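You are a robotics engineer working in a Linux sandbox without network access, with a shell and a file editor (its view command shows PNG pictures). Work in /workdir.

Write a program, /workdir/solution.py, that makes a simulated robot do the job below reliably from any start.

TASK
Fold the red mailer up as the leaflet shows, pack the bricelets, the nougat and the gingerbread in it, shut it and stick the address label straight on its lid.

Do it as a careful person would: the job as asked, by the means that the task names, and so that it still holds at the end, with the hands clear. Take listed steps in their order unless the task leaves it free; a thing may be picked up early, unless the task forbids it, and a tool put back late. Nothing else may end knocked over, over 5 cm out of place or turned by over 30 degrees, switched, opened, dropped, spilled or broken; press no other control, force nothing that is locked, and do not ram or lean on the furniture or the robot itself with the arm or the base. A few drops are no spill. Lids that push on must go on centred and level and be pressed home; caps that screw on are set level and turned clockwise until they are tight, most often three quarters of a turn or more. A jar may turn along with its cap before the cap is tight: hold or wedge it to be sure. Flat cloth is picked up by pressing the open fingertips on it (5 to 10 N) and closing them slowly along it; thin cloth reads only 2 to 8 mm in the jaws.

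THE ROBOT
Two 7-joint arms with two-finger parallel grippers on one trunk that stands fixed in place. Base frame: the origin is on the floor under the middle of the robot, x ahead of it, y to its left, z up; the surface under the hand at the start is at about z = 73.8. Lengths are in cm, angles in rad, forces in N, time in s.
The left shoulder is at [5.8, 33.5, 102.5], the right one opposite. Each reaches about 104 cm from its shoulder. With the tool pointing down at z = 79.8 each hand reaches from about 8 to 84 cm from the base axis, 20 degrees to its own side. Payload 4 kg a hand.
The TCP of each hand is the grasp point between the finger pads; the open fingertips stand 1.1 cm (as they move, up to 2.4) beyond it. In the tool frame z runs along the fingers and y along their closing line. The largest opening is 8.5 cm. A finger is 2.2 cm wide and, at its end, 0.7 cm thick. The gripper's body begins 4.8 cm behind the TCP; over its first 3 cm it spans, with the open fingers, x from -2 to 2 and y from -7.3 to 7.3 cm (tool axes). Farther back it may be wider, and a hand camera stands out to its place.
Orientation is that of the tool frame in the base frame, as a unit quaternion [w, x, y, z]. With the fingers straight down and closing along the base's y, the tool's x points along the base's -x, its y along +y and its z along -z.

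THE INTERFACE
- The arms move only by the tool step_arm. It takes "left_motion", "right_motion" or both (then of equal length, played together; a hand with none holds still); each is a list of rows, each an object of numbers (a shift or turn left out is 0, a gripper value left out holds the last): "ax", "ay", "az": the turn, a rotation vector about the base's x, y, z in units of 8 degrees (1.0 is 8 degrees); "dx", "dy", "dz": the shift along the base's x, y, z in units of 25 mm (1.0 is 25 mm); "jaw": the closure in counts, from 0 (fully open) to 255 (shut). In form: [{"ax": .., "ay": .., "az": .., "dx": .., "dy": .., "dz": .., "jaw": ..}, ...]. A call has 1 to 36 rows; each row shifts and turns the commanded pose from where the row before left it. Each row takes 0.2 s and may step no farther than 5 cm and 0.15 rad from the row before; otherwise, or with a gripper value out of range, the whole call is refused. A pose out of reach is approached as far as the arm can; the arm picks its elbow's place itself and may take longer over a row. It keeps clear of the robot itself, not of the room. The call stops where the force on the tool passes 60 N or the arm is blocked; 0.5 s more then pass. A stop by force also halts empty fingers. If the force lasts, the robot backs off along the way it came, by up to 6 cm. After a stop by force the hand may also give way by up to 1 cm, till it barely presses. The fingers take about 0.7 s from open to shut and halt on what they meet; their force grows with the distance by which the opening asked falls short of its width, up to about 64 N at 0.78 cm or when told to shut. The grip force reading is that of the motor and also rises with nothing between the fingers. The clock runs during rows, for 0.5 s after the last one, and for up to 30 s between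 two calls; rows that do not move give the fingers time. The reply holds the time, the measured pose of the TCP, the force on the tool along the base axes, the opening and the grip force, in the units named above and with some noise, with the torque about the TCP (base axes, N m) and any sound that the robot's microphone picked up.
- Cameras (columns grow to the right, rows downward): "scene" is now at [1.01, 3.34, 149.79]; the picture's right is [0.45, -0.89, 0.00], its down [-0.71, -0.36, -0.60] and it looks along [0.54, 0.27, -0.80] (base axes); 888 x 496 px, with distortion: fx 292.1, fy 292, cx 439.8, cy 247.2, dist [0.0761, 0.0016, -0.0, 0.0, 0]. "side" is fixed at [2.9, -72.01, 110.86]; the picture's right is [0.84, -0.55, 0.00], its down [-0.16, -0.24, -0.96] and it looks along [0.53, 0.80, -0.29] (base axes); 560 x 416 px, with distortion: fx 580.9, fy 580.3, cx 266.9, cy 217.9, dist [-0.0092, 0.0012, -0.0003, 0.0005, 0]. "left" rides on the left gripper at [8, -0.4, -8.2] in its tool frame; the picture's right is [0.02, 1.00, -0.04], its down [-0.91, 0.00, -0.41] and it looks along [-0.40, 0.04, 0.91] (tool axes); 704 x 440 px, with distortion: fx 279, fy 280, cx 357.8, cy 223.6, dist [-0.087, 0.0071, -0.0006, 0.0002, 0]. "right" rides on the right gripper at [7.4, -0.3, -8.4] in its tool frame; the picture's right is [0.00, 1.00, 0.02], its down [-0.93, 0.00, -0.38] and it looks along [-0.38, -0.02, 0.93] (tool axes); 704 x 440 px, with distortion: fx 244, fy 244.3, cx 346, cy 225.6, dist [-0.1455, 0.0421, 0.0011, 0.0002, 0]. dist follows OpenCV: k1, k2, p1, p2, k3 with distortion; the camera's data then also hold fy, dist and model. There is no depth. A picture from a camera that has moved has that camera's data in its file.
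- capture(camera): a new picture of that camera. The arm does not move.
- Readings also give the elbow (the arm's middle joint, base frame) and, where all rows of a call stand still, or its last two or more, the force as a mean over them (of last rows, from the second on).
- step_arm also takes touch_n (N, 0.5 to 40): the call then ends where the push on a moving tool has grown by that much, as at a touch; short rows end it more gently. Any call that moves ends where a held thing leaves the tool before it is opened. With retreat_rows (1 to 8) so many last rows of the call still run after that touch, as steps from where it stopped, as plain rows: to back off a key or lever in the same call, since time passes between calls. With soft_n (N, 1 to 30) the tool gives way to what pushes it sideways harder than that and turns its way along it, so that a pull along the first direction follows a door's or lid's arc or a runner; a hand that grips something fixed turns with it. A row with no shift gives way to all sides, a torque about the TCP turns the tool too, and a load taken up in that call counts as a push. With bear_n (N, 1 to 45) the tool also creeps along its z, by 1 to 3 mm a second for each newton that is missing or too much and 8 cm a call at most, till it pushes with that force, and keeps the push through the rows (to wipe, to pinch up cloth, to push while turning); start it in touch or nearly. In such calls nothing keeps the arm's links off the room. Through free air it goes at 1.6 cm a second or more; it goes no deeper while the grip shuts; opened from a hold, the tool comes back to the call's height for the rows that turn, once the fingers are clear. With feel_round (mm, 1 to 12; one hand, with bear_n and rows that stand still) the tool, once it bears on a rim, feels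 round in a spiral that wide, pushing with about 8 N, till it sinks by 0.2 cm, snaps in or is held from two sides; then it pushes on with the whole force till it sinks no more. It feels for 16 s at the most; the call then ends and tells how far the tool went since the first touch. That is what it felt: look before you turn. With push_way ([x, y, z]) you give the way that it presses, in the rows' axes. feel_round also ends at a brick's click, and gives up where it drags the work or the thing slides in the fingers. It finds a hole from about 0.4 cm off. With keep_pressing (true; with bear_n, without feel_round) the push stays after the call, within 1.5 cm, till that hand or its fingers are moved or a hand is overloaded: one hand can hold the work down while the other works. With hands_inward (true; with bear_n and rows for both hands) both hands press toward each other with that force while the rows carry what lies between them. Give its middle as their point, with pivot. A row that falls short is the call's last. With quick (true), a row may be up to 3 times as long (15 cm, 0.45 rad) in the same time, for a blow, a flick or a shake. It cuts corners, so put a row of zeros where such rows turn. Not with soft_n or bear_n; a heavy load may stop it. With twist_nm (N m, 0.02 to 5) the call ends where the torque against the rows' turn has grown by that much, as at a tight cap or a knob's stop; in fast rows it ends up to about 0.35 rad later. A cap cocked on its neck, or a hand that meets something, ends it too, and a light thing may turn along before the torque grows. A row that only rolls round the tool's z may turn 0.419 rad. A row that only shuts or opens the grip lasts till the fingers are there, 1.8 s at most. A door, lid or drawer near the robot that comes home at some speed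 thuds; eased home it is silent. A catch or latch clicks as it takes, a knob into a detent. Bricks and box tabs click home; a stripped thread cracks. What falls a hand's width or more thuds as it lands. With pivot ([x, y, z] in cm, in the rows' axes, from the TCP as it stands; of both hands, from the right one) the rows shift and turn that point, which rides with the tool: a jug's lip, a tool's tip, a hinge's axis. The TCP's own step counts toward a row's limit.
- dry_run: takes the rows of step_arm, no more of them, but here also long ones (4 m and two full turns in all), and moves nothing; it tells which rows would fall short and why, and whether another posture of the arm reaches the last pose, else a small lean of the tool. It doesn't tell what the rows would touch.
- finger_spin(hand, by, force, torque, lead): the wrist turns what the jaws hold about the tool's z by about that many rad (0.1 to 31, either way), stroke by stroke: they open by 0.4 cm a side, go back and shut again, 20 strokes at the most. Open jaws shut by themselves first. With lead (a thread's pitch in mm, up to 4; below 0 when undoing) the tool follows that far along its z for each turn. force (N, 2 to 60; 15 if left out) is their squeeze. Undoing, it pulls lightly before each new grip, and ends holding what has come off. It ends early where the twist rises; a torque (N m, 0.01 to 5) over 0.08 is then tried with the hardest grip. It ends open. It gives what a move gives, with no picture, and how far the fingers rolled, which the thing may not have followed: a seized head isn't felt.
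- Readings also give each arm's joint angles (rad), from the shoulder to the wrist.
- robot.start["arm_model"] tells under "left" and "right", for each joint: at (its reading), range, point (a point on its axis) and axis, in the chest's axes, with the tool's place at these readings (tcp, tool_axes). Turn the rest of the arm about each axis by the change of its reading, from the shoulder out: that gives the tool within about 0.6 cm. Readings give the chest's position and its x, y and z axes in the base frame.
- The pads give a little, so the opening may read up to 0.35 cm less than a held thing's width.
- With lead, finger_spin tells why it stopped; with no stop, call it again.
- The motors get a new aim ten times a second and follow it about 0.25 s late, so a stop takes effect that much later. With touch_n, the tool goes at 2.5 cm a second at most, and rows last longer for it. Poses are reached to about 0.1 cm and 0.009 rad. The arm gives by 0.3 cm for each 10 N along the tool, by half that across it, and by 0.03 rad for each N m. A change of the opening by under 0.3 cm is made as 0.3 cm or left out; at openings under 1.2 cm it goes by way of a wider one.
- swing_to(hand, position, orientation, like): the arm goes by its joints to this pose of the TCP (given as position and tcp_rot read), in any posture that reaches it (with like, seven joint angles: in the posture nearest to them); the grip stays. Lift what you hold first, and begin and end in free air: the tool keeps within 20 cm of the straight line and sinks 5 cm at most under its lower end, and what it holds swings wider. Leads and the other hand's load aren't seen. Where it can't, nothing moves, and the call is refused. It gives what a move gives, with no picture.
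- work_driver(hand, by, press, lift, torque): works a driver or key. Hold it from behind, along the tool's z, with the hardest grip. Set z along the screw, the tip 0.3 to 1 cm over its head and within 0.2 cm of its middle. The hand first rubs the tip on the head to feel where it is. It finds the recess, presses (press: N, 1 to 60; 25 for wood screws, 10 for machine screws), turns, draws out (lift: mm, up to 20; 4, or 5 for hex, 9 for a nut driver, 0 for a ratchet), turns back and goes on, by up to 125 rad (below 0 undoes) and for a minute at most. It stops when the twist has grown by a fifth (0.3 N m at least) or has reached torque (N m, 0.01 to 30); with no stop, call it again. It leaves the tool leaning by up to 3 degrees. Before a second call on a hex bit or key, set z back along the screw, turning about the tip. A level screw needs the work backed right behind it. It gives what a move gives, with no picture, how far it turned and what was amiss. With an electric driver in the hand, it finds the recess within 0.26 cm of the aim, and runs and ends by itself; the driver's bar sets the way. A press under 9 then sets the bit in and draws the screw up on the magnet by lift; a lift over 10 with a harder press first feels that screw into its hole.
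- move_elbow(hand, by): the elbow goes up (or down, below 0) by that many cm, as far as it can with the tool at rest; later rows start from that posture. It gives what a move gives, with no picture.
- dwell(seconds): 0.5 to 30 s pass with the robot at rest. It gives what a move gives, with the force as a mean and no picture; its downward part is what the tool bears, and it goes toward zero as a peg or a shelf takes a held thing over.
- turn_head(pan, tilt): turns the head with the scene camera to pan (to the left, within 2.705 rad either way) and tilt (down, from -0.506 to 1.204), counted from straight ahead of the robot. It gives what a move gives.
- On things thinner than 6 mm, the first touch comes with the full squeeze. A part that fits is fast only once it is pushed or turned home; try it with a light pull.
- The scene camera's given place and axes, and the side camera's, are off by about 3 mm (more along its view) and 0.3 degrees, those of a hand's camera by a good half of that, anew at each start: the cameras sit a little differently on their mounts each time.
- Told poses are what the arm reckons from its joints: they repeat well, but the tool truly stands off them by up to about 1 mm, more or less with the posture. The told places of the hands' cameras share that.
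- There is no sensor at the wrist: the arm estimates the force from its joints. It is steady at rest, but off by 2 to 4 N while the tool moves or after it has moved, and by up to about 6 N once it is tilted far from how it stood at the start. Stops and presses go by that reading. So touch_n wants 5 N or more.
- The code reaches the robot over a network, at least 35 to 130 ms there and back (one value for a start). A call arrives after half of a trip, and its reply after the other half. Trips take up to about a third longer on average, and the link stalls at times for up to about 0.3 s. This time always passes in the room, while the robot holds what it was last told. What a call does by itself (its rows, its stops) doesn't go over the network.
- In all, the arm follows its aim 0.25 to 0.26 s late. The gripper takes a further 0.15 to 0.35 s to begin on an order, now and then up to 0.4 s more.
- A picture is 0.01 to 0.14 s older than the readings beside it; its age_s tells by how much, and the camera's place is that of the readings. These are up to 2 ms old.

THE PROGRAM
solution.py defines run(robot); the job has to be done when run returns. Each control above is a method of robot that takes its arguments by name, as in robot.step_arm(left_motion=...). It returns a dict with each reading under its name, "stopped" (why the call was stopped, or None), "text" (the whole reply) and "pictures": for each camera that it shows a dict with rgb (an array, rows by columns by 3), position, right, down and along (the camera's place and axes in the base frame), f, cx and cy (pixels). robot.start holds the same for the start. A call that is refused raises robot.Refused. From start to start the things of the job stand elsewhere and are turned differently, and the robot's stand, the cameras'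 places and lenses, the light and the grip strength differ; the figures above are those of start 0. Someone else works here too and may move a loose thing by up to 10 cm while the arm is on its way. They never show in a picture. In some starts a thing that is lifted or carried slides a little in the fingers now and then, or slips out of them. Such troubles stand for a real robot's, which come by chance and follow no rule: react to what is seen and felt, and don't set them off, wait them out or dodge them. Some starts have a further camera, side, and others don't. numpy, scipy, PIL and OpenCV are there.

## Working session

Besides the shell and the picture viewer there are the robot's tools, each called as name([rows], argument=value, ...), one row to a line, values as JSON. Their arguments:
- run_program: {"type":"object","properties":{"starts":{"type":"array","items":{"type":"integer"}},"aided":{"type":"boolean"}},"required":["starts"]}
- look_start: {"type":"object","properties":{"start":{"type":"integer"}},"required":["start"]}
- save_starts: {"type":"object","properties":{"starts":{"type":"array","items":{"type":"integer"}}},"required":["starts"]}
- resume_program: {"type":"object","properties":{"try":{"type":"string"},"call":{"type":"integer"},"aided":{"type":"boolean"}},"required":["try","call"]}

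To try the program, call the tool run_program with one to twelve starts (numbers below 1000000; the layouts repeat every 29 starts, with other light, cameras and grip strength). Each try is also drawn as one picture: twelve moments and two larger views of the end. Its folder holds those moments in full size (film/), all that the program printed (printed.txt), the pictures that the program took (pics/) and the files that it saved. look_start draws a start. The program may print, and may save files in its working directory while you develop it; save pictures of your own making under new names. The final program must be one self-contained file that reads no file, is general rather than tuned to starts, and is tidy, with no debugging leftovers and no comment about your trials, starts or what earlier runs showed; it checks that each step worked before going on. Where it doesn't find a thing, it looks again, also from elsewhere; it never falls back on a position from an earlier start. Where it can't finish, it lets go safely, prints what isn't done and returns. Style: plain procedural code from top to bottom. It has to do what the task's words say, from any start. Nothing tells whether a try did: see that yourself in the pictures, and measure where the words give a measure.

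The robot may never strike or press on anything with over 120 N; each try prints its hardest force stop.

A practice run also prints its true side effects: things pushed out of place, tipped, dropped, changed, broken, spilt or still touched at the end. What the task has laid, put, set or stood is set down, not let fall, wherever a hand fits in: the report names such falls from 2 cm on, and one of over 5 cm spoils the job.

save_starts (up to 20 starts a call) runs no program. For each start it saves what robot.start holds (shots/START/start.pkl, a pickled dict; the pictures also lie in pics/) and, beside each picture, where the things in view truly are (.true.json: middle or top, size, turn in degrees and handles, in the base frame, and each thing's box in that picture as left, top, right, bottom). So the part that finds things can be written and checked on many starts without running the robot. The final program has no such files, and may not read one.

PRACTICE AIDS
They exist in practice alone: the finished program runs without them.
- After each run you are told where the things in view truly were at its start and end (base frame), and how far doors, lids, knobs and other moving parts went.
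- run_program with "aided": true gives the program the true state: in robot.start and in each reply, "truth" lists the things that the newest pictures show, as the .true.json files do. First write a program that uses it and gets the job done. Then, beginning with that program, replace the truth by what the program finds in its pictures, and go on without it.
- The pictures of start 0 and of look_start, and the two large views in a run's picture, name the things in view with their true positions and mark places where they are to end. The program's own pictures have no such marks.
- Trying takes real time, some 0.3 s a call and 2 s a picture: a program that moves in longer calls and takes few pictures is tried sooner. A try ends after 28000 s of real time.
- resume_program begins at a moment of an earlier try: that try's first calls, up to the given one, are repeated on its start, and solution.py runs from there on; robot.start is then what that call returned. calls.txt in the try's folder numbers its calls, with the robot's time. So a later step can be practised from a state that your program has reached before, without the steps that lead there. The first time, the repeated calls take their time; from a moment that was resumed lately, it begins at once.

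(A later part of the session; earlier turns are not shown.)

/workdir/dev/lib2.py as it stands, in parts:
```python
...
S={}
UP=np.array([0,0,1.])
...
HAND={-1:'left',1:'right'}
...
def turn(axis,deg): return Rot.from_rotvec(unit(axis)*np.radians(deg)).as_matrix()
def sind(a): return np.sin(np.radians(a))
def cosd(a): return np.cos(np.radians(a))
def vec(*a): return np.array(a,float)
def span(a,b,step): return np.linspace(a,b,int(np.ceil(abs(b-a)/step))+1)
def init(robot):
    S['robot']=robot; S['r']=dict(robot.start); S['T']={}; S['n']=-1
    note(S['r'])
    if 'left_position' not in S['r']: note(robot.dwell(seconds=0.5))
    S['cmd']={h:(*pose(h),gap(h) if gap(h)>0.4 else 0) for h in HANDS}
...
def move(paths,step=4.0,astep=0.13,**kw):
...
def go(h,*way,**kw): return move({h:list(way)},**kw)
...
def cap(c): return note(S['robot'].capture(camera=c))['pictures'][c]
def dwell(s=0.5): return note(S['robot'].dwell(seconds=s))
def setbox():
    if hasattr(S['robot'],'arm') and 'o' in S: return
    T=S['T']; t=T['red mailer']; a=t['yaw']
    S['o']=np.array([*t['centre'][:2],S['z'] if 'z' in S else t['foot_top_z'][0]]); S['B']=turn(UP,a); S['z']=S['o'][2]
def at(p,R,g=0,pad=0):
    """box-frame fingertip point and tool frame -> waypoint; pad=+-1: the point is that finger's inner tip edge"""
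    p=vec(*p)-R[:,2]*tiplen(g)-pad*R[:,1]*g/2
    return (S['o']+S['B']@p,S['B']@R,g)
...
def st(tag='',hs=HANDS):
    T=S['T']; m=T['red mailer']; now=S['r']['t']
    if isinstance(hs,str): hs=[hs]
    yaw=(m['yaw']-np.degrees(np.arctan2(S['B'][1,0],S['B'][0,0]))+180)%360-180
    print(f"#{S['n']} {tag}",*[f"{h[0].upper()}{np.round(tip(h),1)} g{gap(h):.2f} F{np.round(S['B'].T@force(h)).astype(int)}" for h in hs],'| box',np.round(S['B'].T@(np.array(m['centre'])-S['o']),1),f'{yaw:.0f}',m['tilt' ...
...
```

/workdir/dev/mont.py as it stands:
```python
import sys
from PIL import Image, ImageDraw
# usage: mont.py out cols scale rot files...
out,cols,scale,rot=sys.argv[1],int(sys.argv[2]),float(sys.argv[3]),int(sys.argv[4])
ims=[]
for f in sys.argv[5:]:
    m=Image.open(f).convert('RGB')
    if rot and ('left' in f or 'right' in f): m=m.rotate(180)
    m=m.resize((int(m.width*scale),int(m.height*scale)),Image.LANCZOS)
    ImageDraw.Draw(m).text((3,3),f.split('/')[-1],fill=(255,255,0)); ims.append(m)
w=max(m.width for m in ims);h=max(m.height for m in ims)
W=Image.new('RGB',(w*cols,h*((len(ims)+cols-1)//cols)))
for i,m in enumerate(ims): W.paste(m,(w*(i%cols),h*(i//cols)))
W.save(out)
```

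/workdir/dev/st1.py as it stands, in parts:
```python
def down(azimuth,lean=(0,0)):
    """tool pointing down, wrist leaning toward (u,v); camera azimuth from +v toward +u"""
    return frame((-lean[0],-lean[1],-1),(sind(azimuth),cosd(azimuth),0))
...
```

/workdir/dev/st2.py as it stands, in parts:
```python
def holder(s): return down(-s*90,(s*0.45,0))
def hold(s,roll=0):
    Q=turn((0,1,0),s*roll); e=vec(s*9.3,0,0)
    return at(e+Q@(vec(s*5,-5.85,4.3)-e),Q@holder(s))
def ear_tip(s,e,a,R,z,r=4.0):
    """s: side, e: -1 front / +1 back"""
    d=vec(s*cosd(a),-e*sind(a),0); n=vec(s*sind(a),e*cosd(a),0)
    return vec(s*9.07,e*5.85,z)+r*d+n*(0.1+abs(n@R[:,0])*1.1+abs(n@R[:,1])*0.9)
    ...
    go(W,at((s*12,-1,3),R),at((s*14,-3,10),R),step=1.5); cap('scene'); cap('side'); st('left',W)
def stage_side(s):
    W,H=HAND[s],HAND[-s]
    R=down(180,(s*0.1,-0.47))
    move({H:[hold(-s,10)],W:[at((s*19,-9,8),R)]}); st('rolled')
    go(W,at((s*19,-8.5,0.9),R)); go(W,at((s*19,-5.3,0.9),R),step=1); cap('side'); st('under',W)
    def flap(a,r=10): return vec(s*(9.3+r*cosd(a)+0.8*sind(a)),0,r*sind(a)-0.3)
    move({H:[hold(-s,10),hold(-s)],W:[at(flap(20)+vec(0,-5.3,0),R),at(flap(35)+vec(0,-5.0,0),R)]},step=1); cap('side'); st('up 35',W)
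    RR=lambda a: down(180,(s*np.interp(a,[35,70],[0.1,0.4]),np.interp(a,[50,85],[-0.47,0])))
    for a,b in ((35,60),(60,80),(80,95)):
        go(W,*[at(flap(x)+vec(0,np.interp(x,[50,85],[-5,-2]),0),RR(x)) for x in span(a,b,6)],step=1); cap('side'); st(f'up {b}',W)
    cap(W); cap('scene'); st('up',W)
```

View /workdir/v/a.png

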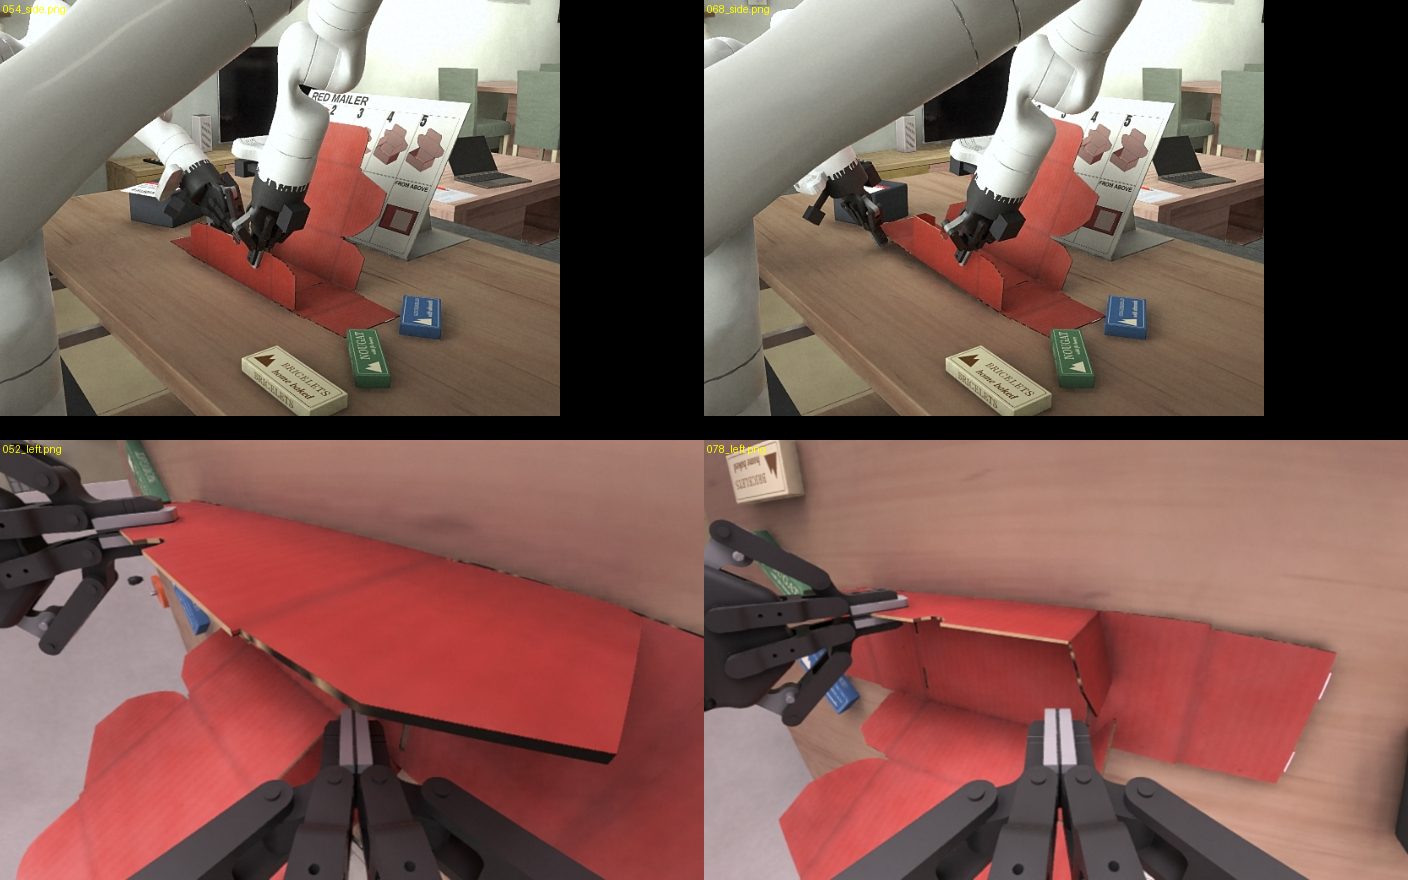

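```bash
cd /workdir && sed -n '28,50p' $(dev/L)/calls.txt | tr '\n' ';'; sed -i 's/e=vec(s\*9.3,0,0)/e=vec(s*15.5,0,0)/; s/hold(-s,10)/hold(-s,8.5)/g' dev/st2.py
cat > dev/run.py <<'EOF'
def run(robot):
    init(robot); cap('scene'); setbox()
    S['o']=vec(52,4,S['z']); S['B']=turn(UP,-86)
    stage_side(-1)
EOF
dev/B lib2.py st1.py st2.py run.py
```

```text
28 63.2 s step_arm;29 65.0 s step_arm;30 66.9 s step_arm;31 67.0 s capture;32 70.5 s step_arm;33 75.0 s step_arm;34 77.1 s step_arm;35 77.2 s capture;36 79.0 s step_arm;37 79.2 s capture;38 80.8 s step_arm;39 80.9 s capture;40 83.6 s dwell;41 83.7 s capture;42 85.2 s step_arm;43 87.7 s step_arm;44 91.2 s step_arm;45 93.8 s dwell;46 96.5 s step_arm;47 96.6 s capture;48 96.7 s capture;49 98.7 s step_arm;50 100.8 s step_arm;
```

resume_program(try="017_start0", call=48, aided=true)

```text
start 0: the program ran to its end; ended at 110 s after 15 calls; force stops 0; side effects: gp box front is still touched; gp box left inner is still touched; picture: runs/018_start0/film.png
truly, at the start (base frame, cm): red mailer middle [41.3, 10.6, 73.9], turned -86.0 degrees; bricelets middle [34.7, -22.1, 74.6], turned -73.0 degrees; red mailer inside top [41.7, 10.7, 74.0], turned -86.0 degrees; nougat middle [46.8, -25.9, 74.6], turned 56.0 degrees; gingerbread middle [57.8, -21.2, 74.6], turned 56.0 degrees; address label middle [48.0, 40.5, 81.3], turned -64.0 degrees; red mailer left back ear middle [49.8, 22.9, 73.9], turned to 0.0 degrees (shut 90.0, open 0.0); red mailer left outer wall middle [40.4, 23.6, 73.9], turned to -0.0 degrees (shut 90.0, open 0.0); red mailer left wall top middle [40.2, 27.4, 73.9], turned to 0.0 degrees (shut 90.0, open 0.0); red mailer left lid wing middle [59.4, 23.1, 73.9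], turned to 0.0 degrees (shut 90.0, open 0.0); red mailer left inner wall middle [40.0, 31.1, 73.9], turned to 0.0 degrees (shut 90.0, open 0.0); label feeder middle [51.4, 42.2, 77.5], turned -64.0 degrees; red mailer back wall middle [50.7, 11.2, 73.9], turned to -0.0 degrees (shut 90.0, open 0.0); red mailer right inner wall middle [42.6, -9.9, 73.9], turned to 0.0 degrees (shut 90.0, open 0.0); red mailer lid middle [60.0, 11.8, 73.9], turned to 0.0 degrees (shut 90.0, open 0.0); red mailer right wall top middle [42.4, -6.1, 73.9], turned to 0.0 degrees (shut 90.0, open 0.0)
truly, at the end (base frame, cm): red mailer middle [54.2, 3.1, 74.2], turned -93.0 degrees; bricelets middle [36.1, -26.0, 74.6], turned -88.0 degrees; red mailer inside top [54.6, 3.1, 74.3], turned -93.0 degrees; nougat middle [46.7, -26.5, 74.6], turned 55.0 degrees; gingerbread middle [60.5, -22.8, 74.6], turned 42.0 degrees; address label middle [48.0, 40.5, 81.3], turned -64.0 degrees; red mailer front wall middle [48.2, 3.4, 78.0], turned to 83.9 degrees (shut 90.0, open 0.0); red mailer left inner wall middle [55.3, 12.8, 85.1], turned to -15.0 degrees (shut 90.0, open 0.0); red mailer right front ear middle [47.6, -8.3, 77.9], turned to 0.2 degrees (shut 90.0, open 0.0); red mailer left wall top middle [55.0, 11.6, 81.6], turned to -12.0 degrees (shut 90.0, open 0.0); red mailer left front ear middle [50.2, 10.3, 78.0], turned to 141.6 degrees (shut 90.0, open 0.0); red mailer left outer wall middle [54.8, 12.0, 77.8], turned to 96.7 degrees (shut 90.0, open 0.0); red mailer right outer wall middle [53.6, -9.9, 74.2], turned to 0.1 degrees (shut 90.0, open 0.0); red mailer left back ear middle [59.9, 11.2, 78.1], turned to 105.3 degrees (shut 90.0, open 0.0); red mailer right wall top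 middle [53.4, -13.7, 74.2], turned to 0.9 degrees (shut 90.0, open 0.0); red mailer right back ear middle [61.1, -9.0, 76.9], turned to 0.1 degrees (shut 90.0, open 0.0)
truly, parts that move: red mailer left back ear turns from 90 (shut) to 0 (open) degrees: 0 at the start, -1.7 to 116.6 on the way, 105.3 at the end; red mailer left outer wall turns from 90 (shut) to 0 (open) degrees: -0 at the start, -0 to 96.7 on the way, 96.7 at the end; red mailer left wall top turns from 90 (shut) to 0 (open) degrees: 0 at the start, -12 to 5.6 on the way, -12 at the end; red mailer left lid wing turns from 90 (shut) to 0 (open) degrees: 0 at the start, 0 to 0.6 on the way, 0.6 at the end; red mailer left inner wall turns from 90 (shut) to 0 (open) degrees: 0 at the start, -15 to 5 on the way, -15 at the end; red mailer back wall turns from 90 (shut) to 0 (open) degrees: -0 at the start, -0 to 72.4 on the way, 64.8 at the end; red mailer right inner wall turns from 90 (shut) to 0 (open) degrees: 0 at the start, 0 to 0 on the way, 0 at the end; red mailer lid turns from 90 (shut) to 0 (open) degrees: 0 at the start, -0.1 to 0 on the way, -0.1 at the end
```

```bash
cd /workdir && cat $(dev/L)/log.txt; P=$(dev/L)/pics; python3 dev/mont.py v/a.png 3 0.9 0 $P/*side.png $P/*left.png
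```

```text
#2 rolled L[-19.   -9.1   8. ] g0.00 F[2 1 3] R[ 5.7 -5.9  5.7] g0.20 F[0 2 3] | box [ 0.3 -0.   2.1] 0 8 bw=69 fw=90 lfe=74 row=2 rwt=5
#5 under L[-19.   -5.3   0.9] g0.00 F[1 0 1] | box [ 0.3 -0.   2.1] 0 8 bw=69 fw=90 lfe=74 row=2 rwt=5
#7 up 35 L[-17.9  -5.1   5.4] g0.00 F[ 0 -2  0] | box [0.2 0.5 0.1] -1 0 bw=69 fw=89 lfe=85 liw=5 low=37 lwt=6
#9 up 60 L[-14.9  -4.5   8.3] g0.00 F[-1 -3  0] | box [0.4 0.9 0.1] -2 0 bw=65 fw=88 lbe=74 lfe=87 low=60 lwt=2
#11 up 80 L[-11.9  -2.9   9.7] g0.00 F[-4 -9  4] | box [0.9 1.7 0.3] -5 2 bw=65 fw=86 lbe=85 lfe=88 liw=-7 low=80 lwt=-6
#13 up 95 L[-9.3 -2.5  9.9] g0.00 F[ -7 -13   9] | box [1.1 2.1 0.4] -7 3 fw=84 lbe=105 lfe=140 liw=-15 low=96 lwt=-12
#15 up L[-9.3 -2.5  9.9] g0.00 F[ -7 -13   9] | box [1.1 2.1 0.4] -7 3 fw=84 lbe=105 lfe=142 liw=-15 low=97 lwt=-12
```

View /workdir/v/a.png

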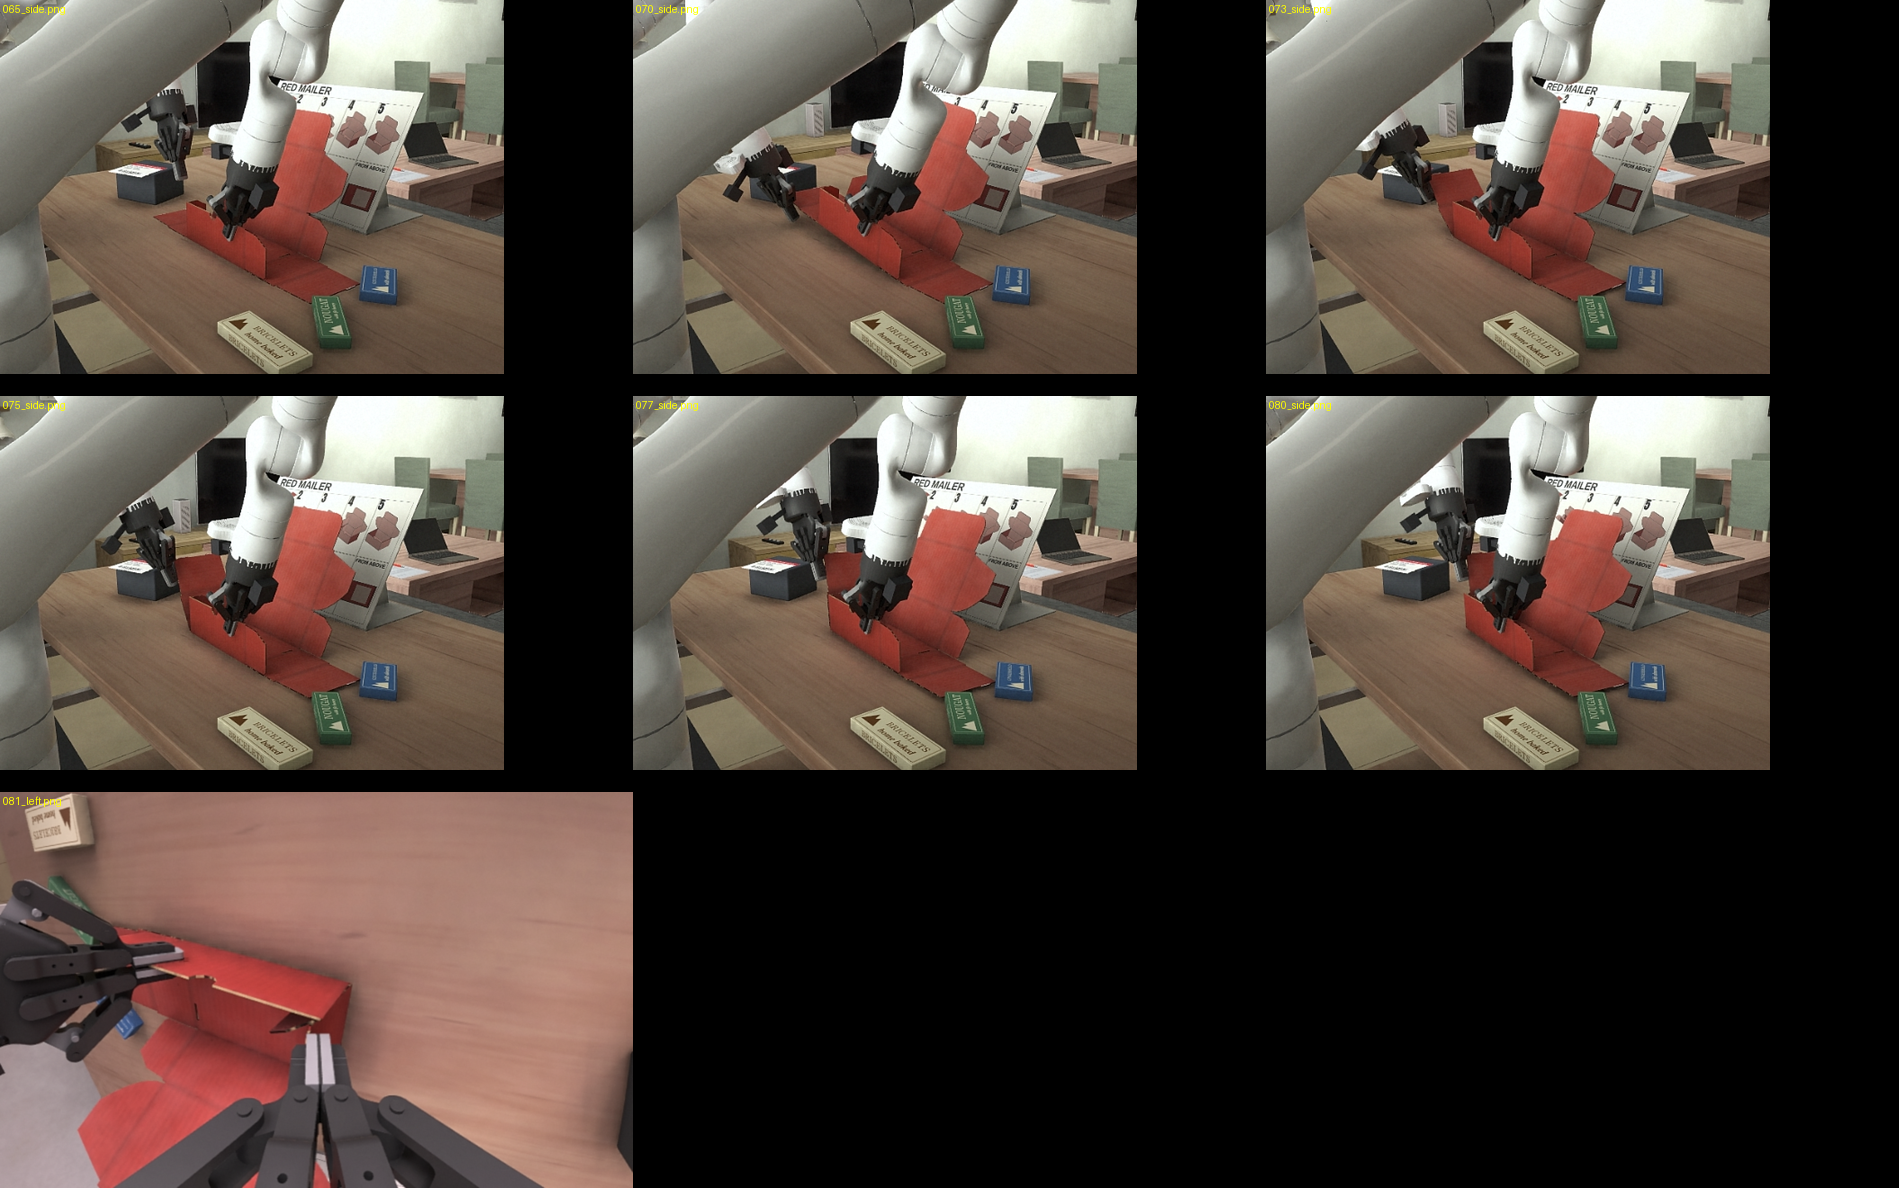

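```bash
cd /workdir && python3 - <<'EOF'
s=open('dev/st2.py').read()
s=s[:s.index('def stage_side')]+'''def stage_side(s):
    W,H=HAND[s],HAND[-s]
    R=down(180,(s*0.1,-0.47))
    move({H:[hold(-s,8.5)],W:[at((s*20.6,-9,8),R)]}); st('rolled')
    go(W,at((s*20.6,-8.5,0.9),R)); go(W,at((s*20.6,-5.3,0.9),R),step=1); st('under',W)
    def flap(a,v,r=11.3): return vec(s*(9.3+r*cosd(a)+1.3*sind(a)),v,r*sind(a)-0.3)
    move({H:[hold(-s,8.5),hold(-s)],W:[at(flap(20,-5.3),R),at(flap(35,-5.3),R)]},step=1); st('up 35',W)
    RR=lambda a: down(180,(s*np.interp(a,[35,70],[0.1,0.5]),-0.47))
    go(W,*[at(flap(x,-5.3),RR(x)) for x in span(35,85,6)],step=1); st(f'up',W)
    go(W,at(flap(85,-2),down(180,(s*0.27,0))),step=1); st('mid',W)
def roll_in(s):
    W,H=HAND[s],HAND[-s]
    def over(b,g,t=15,r=3.7):
        R=down(180,(s*np.tan(np.radians(t)),0)); off=0.1+max(0,0.7*cosd(b+t),1.35*cosd(b+t)-0.5*sind(b+t))
        q=vec(9.3-0.5*sind(b/2)-r*sind(b)+off*cosd(b),7.3+0.5*cosd(b/2)+r*cosd(b)+off*sind(b))
        return at((s*q[0],-2,q[1]),R,g,-s*int(np.sign(R[0,1])))
    G=4.5
    go(W,*[over(0,g) for g in span(0,G,0.5)]); st('open',W)
    for a,b in ((0,45),(45,70),(70,95)):
        go(W,*[over(x,G) for x in span(a,b,6)]); cap(W); st(f'over {b}',W)
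    R=down(180)
    def clamp(z,g): return at((s*9.5,-2,z),R,g,s*int(np.sign(R[0,1])))
    for z in (5.5,3):
        go(W,clamp(z,G),step=0.4); cap(W); st(f'down {z}',W)
    for a,b in ((G,2.5),(2.5,1.5),(1.5,0.6)):
        go(W,*[clamp(3,g) for g in span(a,b,0.35)]); cap(W); st(f'shut {b}',W)
    go(W,at((s*9.1,-2,3),R,3)); dwell(0.5); go(W,at((s*9.1,-2,10),R,3)); cap(W); cap('side'); cap('scene'); st('off',W)
'''
open('dev/st2.py','w').write(s)
EOF
cat > dev/run.py <<'EOF'
def run(robot):
    init(robot); cap('scene'); setbox()
    S['o']=vec(52,4,S['z']); S['B']=turn(UP,-86)
    stage_side(-1); setbox(); roll_in(-1)
EOF
dev/B lib2.py st1.py st2.py run.py
```

```text
(no output)
```

resume_program(try="017_start0", call=48, aided=true)

```text
start 0: the program ran to its end; ended at 133 s after 30 calls; force stops 0; side effects: gp box front is still touched; picture: runs/019_start0/film.png
truly, at the start (base frame, cm): red mailer middle [41.3, 10.6, 73.9], turned -86.0 degrees; bricelets middle [34.7, -22.1, 74.6], turned -73.0 degrees; red mailer inside top [41.7, 10.7, 74.0], turned -86.0 degrees; nougat middle [46.8, -25.9, 74.6], turned 56.0 degrees; gingerbread middle [57.8, -21.2, 74.6], turned 56.0 degrees; address label middle [48.0, 40.5, 81.3], turned -64.0 degrees; red mailer left back ear middle [49.8, 22.9, 73.9], turned to 0.0 degrees (shut 90.0, open 0.0); red mailer left outer wall middle [40.4, 23.6, 73.9], turned to -0.0 degrees (shut 90.0, open 0.0); red mailer left wall top middle [40.2, 27.4, 73.9], turned to 0.0 degrees (shut 90.0, open 0.0); red mailer left lid wing middle [59.4, 23.1, 73.9], turned to 0.0 degrees (shut 90.0, open 0.0); red mailer left inner wall middle [40.0, 31.1, 73.9], turned to 0.0 degrees (shut 90.0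, open 0.0); label feeder middle [51.4, 42.2, 77.5], turned -64.0 degrees; red mailer back wall middle [50.7, 11.2, 73.9], turned to -0.0 degrees (shut 90.0, open 0.0); red mailer right inner wall middle [42.6, -9.9, 73.9], turned to 0.0 degrees (shut 90.0, open 0.0); red mailer lid middle [60.0, 11.8, 73.9], turned to 0.0 degrees (shut 90.0, open 0.0); red mailer right wall top middle [42.4, -6.1, 73.9], turned to 0.0 degrees (shut 90.0, open 0.0)
truly, at the end (base frame, cm): red mailer middle [52.2, 3.9, 73.9], turned -86.0 degrees; bricelets middle [36.1, -26.0, 74.6], turned -88.0 degrees; red mailer inside top [52.6, 3.9, 74.0], turned -86.0 degrees; nougat middle [46.7, -26.5, 74.6], turned 55.0 degrees; gingerbread middle [60.3, -22.5, 74.6], turned 41.0 degrees; address label middle [48.0, 40.5, 81.3], turned -64.0 degrees; red mailer front wall middle [46.4, 3.4, 77.4], turned to 89.2 degrees (shut 90.0, open 0.0); red mailer right front ear middle [47.2, -8.2, 77.3], turned to 0.1 degrees (shut 90.0, open 0.0); red mailer left front ear middle [48.2, 13.4, 77.4], turned to 74.3 degrees (shut 90.0, open 0.0); red mailer left back ear middle [56.3, 14.4, 77.9], turned to 64.3 degrees (shut 90.0, open 0.0); red mailer right outer wall middle [53.2, -9.0, 73.9], turned to 0.4 degrees (shut 90.0, open 0.0); red mailer left lid wing middle [61.8, 15.8, 86.1], turned to 0.6 degrees (shut 90.0, open 0.0); red mailer left outer wall middle [51.3, 16.8, 74.0], turned to 1.7 degrees (shut 90.0, open 0.0); red mailer right wall top middle [53.5, -12.9, 73.9], turned to 1.2 degrees (shut 90.0, open 0.0); red mailer left wall top middle [51.0, 20.6, 74.2], turned to 24.8 degrees (shut 90.0, open 0.0); red mailer back wall middle [59.3, 4.4, 77.3], turned to 69.3 degrees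 (shut 90.0, open 0.0)
truly, parts that move: red mailer left back ear turns from 90 (shut) to 0 (open) degrees: 0 at the start, 0 to 64.4 on the way, 64.3 at the end; red mailer left outer wall turns from 90 (shut) to 0 (open) degrees: -0 at the start, -0 to 17.4 on the way, 1.7 at the end; red mailer left wall top turns from 90 (shut) to 0 (open) degrees: 0 at the start, -0.2 to 28.5 on the way, 24.8 at the end; red mailer left lid wing turns from 90 (shut) to 0 (open) degrees: 0 at the start, 0 to 0.6 on the way, 0.6 at the end; red mailer left inner wall turns from 90 (shut) to 0 (open) degrees: 0 at the start, -1.1 to 14.8 on the way, -1.1 at the end; red mailer back wall turns from 90 (shut) to 0 (open) degrees: -0 at the start, -0 to 69.4 on the way, 69.3 at the end; red mailer right inner wall turns from 90 (shut) to 0 (open) degrees: 0 at the start, 0 to 0 on the way, 0 at the end; red mailer lid turns from 90 (shut) to 0 (open) degrees: 0 at the start, 0 to 0 on the way, 0 at the end
```

```bash
cd /workdir && cat $(dev/L)/log.txt; P=$(dev/L)/pics; python3 dev/mont.py v/a.png 3 0.75 1 $P/*left.png
```

```text
#2 rolled L[-20.6  -9.    7.9] g0.00 F[2 1 3] R[ 5.7 -6.   5.7] g0.20 F[0 2 4] | box [ 0.3 -0.   2. ] 0 8 bw=69 fw=90 lfe=74 row=2 rwt=5
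#4 under L[-20.6  -5.3   0.9] g0.00 F[ 0 -1  0] | box [ 0.3 -0.   2. ] 0 8 bw=69 fw=90 lfe=74 row=2 rwt=5
#5 up 35 L[-19.3  -5.3   6.1] g0.00 F[-1 -1 -2] | box [0.1 0.6 0.2] -1 0 bw=69 fw=88 lfe=75 liw=15 low=17 lwt=28
#6 up L[-11.6  -5.3  10.9] g0.00 F[-2  1  0] | box [0.1 0.3 0.1] 0 0 bw=69 fw=89 lbe=64 lfe=74 low=2 lwt=25
#7 mid L[-11.6  -2.   10.9] g0.00 F[-1  0  0] | box [0.1 0.3 0.1] 0 0 fw=89 lbe=64 lfe=74 low=2 lwt=25
#8 open L[-12.8  -2.   10.9] g4.55 F[2 0 1] | box [0.1 0.3 0.1] 0 0 fw=89 lbe=64 lfe=74 low=2 lwt=25
#10 over 45 L[-9.  -2.1 10. ] g4.55 F[-2  2  2] | box [0.1 0.3 0.1] 0 0 bw=69 fw=89 lbe=64 lfe=74 low=2 lwt=25
#12 over 70 L[-7.8 -2.   8.5] g4.55 F[-1  1  2] | box [0.1 0.3 0.1] 0 0 bw=69 fw=89 lbe=64 lfe=74 low=2 lwt=25
#14 over 95 L[-7.4 -2.1  6.8] g4.55 F[-1  1  2] | box [0.1 0.2 0.1] 0 0 bw=69 fw=89 lbe=64 lfe=81 low=2 lwt=25
#16 down 5.5 L[-7.3 -2.   5.5] g4.55 F[-2 -1  1] | box [0.1 0.2 0.1] 0 0 bw=69 fw=89 lbe=64 lfe=84 low=2 lwt=25
#18 down 3 L[-7.3 -2.1  3. ] g4.55 F[0 0 2] | box [0.1 0.2 0.1] 0 0 bw=69 fw=89 lbe=64 lfe=84 low=2 lwt=25
#20 shut 2.5 L[-8.3 -2.1  3. ] g2.52 F[1 0 0] | box [0.1 0.2 0.1] 0 0 bw=69 fw=89 lbe=64 lfe=84 low=2 lwt=25
#22 shut 1.5 L[-8.8 -2.   3. ] g1.51 F[1 0 1] | box [0.1 0.2 0.1] 0 0 bw=69 fw=89 lbe=64 lfe=84 low=2 lwt=25
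#24 shut 0.6 L[-9.3 -2.   3. ] g0.65 F[1 0 1] | box [0.1 0.2 0.1] 0 0 bw=69 fw=89 lbe=64 lfe=84 low=2 lwt=25
#30 off L[-9.1 -2.  10. ] g3.04 F[0 2 0] | box [0.1 0.2 0.1] 0 0 bw=69 fw=89 lbe=64 lfe=74 low=2 lwt=25
```

View /workdir/v/a.png

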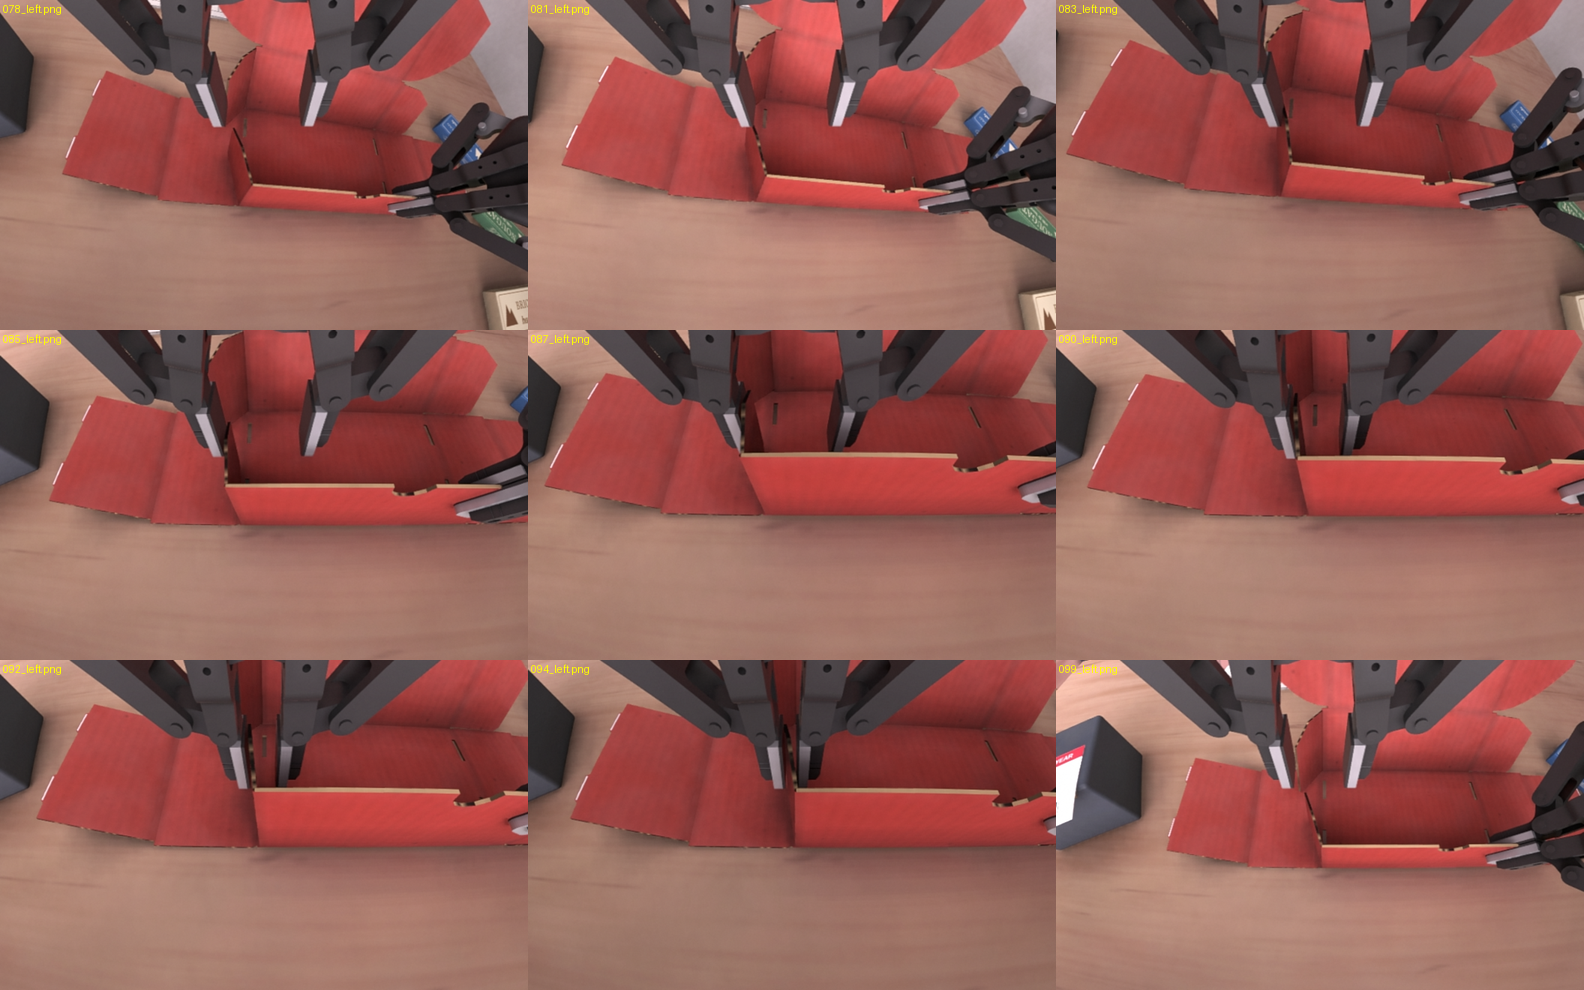

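```bash
cd /workdir
python3 - <<'EOF'
s=open('dev/st2.py').read()
a=s.index('def hold(');b=s.index('def ear_tip')
s=s[:a]+'''def hold(s,roll=0,wall=90):
    Q=turn((0,1,0),s*roll); e=vec(s*15.5,0,0); T=turn((1,0,0),90-wall)
    return at(e+Q@(vec(s*5,-5.85,0.1)+T@vec(0,0,4.2)-e),Q@T@holder(s))
'''+s[b:]
a=s.index('def stage_side');b=s.index('def roll_in')
s=s[:a]+'''def stage_side(s):
    W,H=HAND[s],HAND[-s]
    R=down(180,(s*0.1,-0.5))
    move({H:[hold(-s,8.5)],W:[at((s*19.5,-9,8),R)]}); st('rolled')
    go(W,at((s*19.5,-8.5,0.9),R)); go(W,at((s*19.5,-5.3,0.9),R),step=1); st('under',W)
    def flap(a,v,r=10.3): return vec(s*(9.3+r*cosd(a)+1.3*sind(a)),v,r*sind(a)-0.3)
    move({H:[hold(-s,0,70),hold(-s,0,70)],W:[at(flap(12,-5.3),R),at(flap(35,-5.3),R)]},step=1); st('up 35',W)
    RR=lambda a: down(180,(s*np.interp(a,[35,70],[0.1,0.6]),-0.5))
    go(W,*[at(flap(x,-5.3),RR(x)) for x in span(35,85,6)],step=1); st(f'up',W)
    move({H:[hold(-s)],W:[at(flap(85,-2,11.3),down(180,(s*0.45,0)))]},step=1); st('mid',W)
'''+s[b:]
open('dev/st2.py','w').write(s)
EOF
dev/B lib2.py st1.py st2.py run.py
```

```text
(no output)
```

resume_program(try="017_start0", call=48, aided=true)

```text
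start 0: the program crashed; ended at 101 s after 3 calls; force stops 0; side effects: gp box front is still touched; picture: runs/020_start0/film.png
truly, at the start (base frame, cm): red mailer middle [41.3, 10.6, 73.9], turned -86.0 degrees; bricelets middle [34.7, -22.1, 74.6], turned -73.0 degrees; red mailer inside top [41.7, 10.7, 74.0], turned -86.0 degrees; nougat middle [46.8, -25.9, 74.6], turned 56.0 degrees; gingerbread middle [57.8, -21.2, 74.6], turned 56.0 degrees; address label middle [48.0, 40.5, 81.3], turned -64.0 degrees; red mailer left back ear middle [49.8, 22.9, 73.9], turned to 0.0 degrees (shut 90.0, open 0.0); red mailer left outer wall middle [40.4, 23.6, 73.9], turned to -0.0 degrees (shut 90.0, open 0.0); red mailer left wall top middle [40.2, 27.4, 73.9], turned to 0.0 degrees (shut 90.0, open 0.0); red mailer left lid wing middle [59.4, 23.1, 73.9], turned to 0.0 degrees (shut 90.0, open 0.0); red mailer left inner wall middle [40.0, 31.1, 73.9], turned to 0.0 degrees (shut 90.0, open 0.0); label feeder middle [51.4, 42.2, 77.5], turned -64.0 degrees; red mailer back wall middle [50.7, 11.2, 73.9], turned to -0.0 degrees (shut 90.0, open 0.0); red mailer right inner wall middle [42.6, -9.9, 73.9], turned to 0.0 degrees (shut 90.0, open 0.0); red mailer lid middle [60.0, 11.8, 73.9], turned to 0.0 degrees (shut 90.0, open 0.0); red mailer right wall top middle [42.4, -6.1, 73.9], turned to 0.0 degrees (shut 90.0, open 0.0)
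truly, at the end (base frame, cm): red mailer middle [52.1, 3.6, 75.9], turned -86.0 degrees; bricelets middle [36.1, -26.0, 74.6], turned -88.0 degrees; red mailer inside top [52.5, 3.7, 76.0], turned -86.0 degrees; nougat middle [46.7, -26.5, 74.6], turned 55.0 degrees; gingerbread middle [60.3, -22.5, 74.6], turned 41.0 degrees; address label middle [48.0, 40.5, 81.3], turned -64.0 degrees; red mailer front wall middle [46.2, 2.7, 79.4], turned to 89.7 degrees (shut 90.0, open 0.0); red mailer right front ear middle [47.1, -8.8, 77.7], turned to 0.0 degrees (shut 90.0, open 0.0); red mailer left inner wall middle [50.6, 24.0, 78.7], turned to -0.2 degrees (shut 90.0, open 0.0); red mailer left wall top middle [50.8, 20.2, 78.2], turned to -0.2 degrees (shut 90.0, open 0.0); red mailer right outer wall middle [53.0, -9.2, 74.2], turned to 1.9 degrees (shut 90.0, open 0.0); red mailer left outer wall middle [51.1, 16.4, 77.6], turned to 0.2 degrees (shut 90.0, open 0.0); red mailer left front ear middle [48.0, 12.6, 80.6], turned to 74.3 degrees (shut 90.0, open 0.0); red mailer right wall top middle [53.3, -13.0, 73.9], turned to 5.6 degrees (shut 90.0, open 0.0); red mailer back wall middle [59.2, 3.7, 79.2], turned to 69.4 degrees (shut 90.0, open 0.0); red mailer right back ear middle [60.0, -7.8, 77.5], turned to 0.1 degrees (shut 90.0, open 0.0)
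truly, parts that move: red mailer left back ear turns from 90 (shut) to 0 (open) degrees: 0 at the start, 0 to 64.4 on the way, 64.4 at the end; red mailer left outer wall turns from 90 (shut) to 0 (open) degrees: -0 at the start, -0 to 0.3 on the way, 0.2 at the end; red mailer left wall top turns from 90 (shut) to 0 (open) degrees: 0 at the start, -0.2 to 0 on the way, -0.2 at the end; red mailer left lid wing turns from 90 (shut) to 0 (open) degrees: 0 at the start, 0 to 0.6 on the way, 0.6 at the end; red mailer left inner wall turns from 90 (shut) to 0 (open) degrees: 0 at the start, -0.2 to 0 on the way, -0.2 at the end; red mailer back wall turns from 90 (shut) to 0 (open) degrees: -0 at the start, -0 to 69.4 on the way, 69.4 at the end; red mailer right inner wall turns from 90 (shut) to 0 (open) degrees: 0 at the start, 0 to 0 on the way, 0 at the end; red mailer lid turns from 90 (shut) to 0 (open) degrees: 0 at the start, 0 to 0 on the way, 0 at the end
Traceback (most recent call last):
  File "solution.py", line 196, in run
    stage_side(-1); setbox(); roll_in(-1)
    ~~~~~~~~~~^^^^
  File "solution.py", line 170, in stage_side
    go(W,at((s*19.5,-8.5,0.9),R)); go(W,at((s*19.5,-5.3,0.9),R),step=1); st('under',W)
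    ~~^^^^^^^^^^^^^^^^^^^^^^^^^^^
  File "solution.py", line 78, in go
    def go(h,*way,**kw): return move({h:list(way)},**kw)
                                ~~~~^^^^^^^^^^^^^^^^^^^^
  File "solution.py", line 67, in move
    if 'out of reach' in r['text']: raise RuntimeError('reach')
                                    ^^^^^^^^^^^^^^^^^^^^^^^^^^^
RuntimeError: reach
```

```bash
cd /workdir && cat $(dev/L)/log.txt; P=$(dev/L)/pics; python3 dev/mont.py v/a.png 3 0.7 1 $P/*left.png
```

```text
#2 rolled L[-19.4  -9.1   8. ] g0.00 F[2 0 2] R[ 5.8 -5.9  5.7] g0.20 F[0 3 3] | box [ 0.3 -0.   2.1] 0 8 bw=69 fw=90 lfe=74 row=2 rwt=5
   TEXT left hand out of reach, approached as far as the arm can: row 2 (row 2: joint 4 at its end (1 is at the shoulder); short by 3.6 cm and 0.0 rad)Traceback (most recent call last):
  File "/workdir/dev/mont.py", line 7, in <module>
    m=Image.open(f).convert('RGB')
      ~~~~~~~~~~^^^
    fp = builtins.open(filename, "rb")
FileNotFoundError: [Errno 2] No such file or directory: '/workdir/runs/020_start0/pics/*left.png'
```

View /workdir/v/a.png

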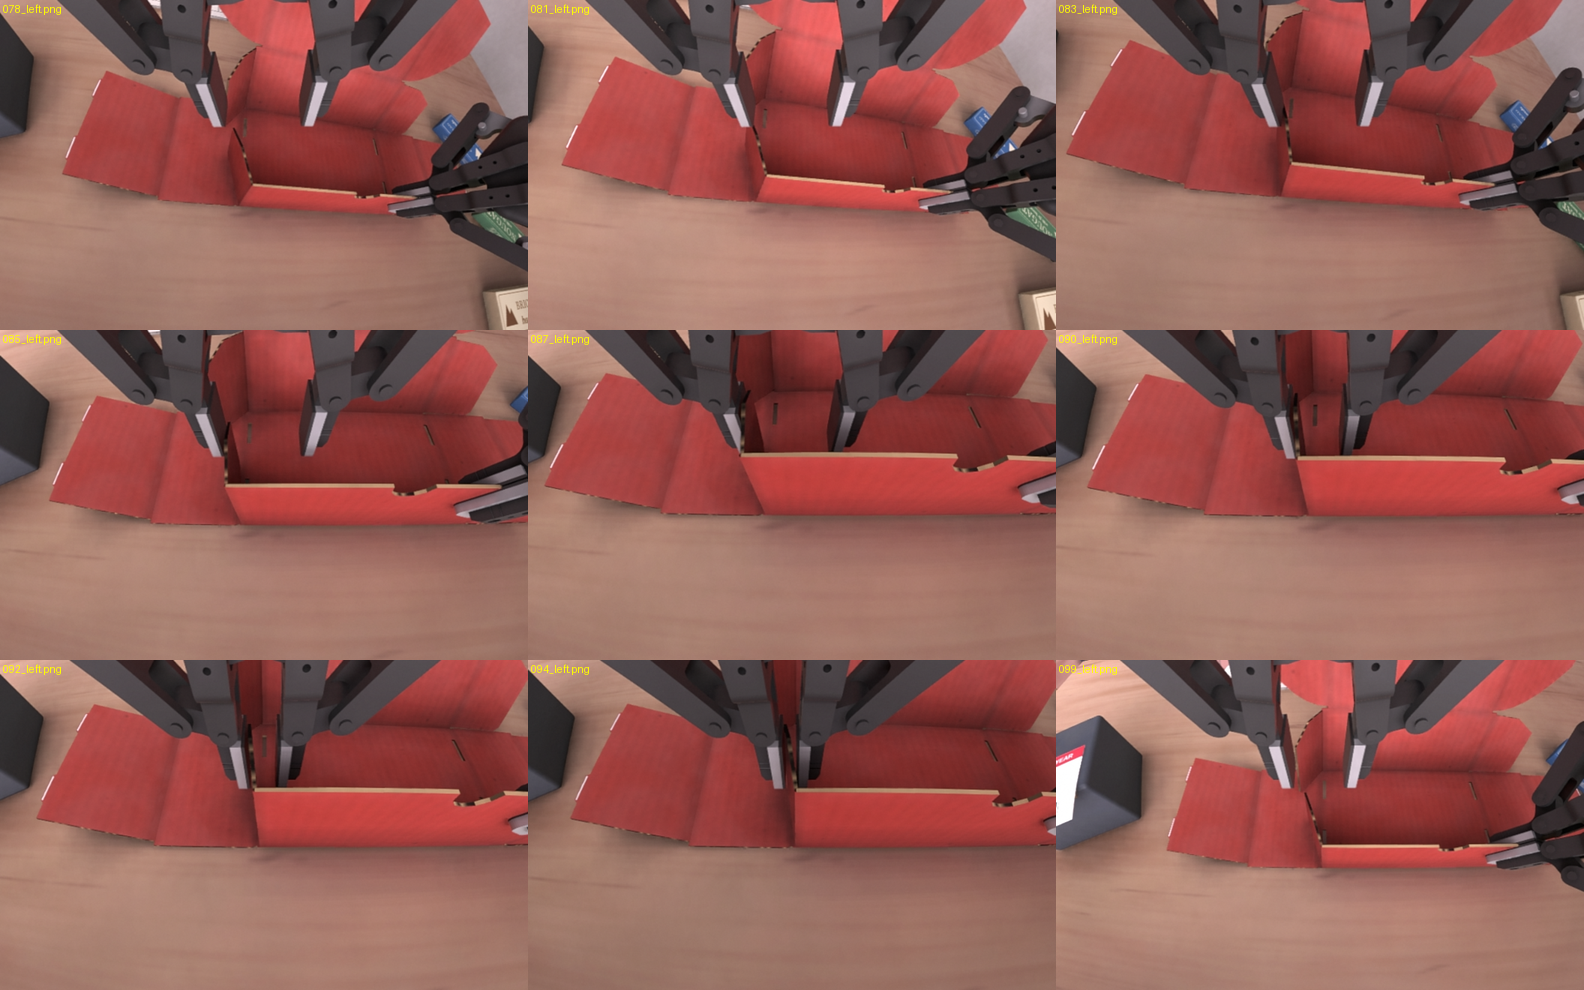

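```bash
cd /workdir && sed -i "s/S\['o'\]=vec(52,4,S\['z'\])/S['o']=vec(56,5,S['z'])/" dev/run.py; dev/B lib2.py st1.py st2.py run.py
```

```text
(no output)
```

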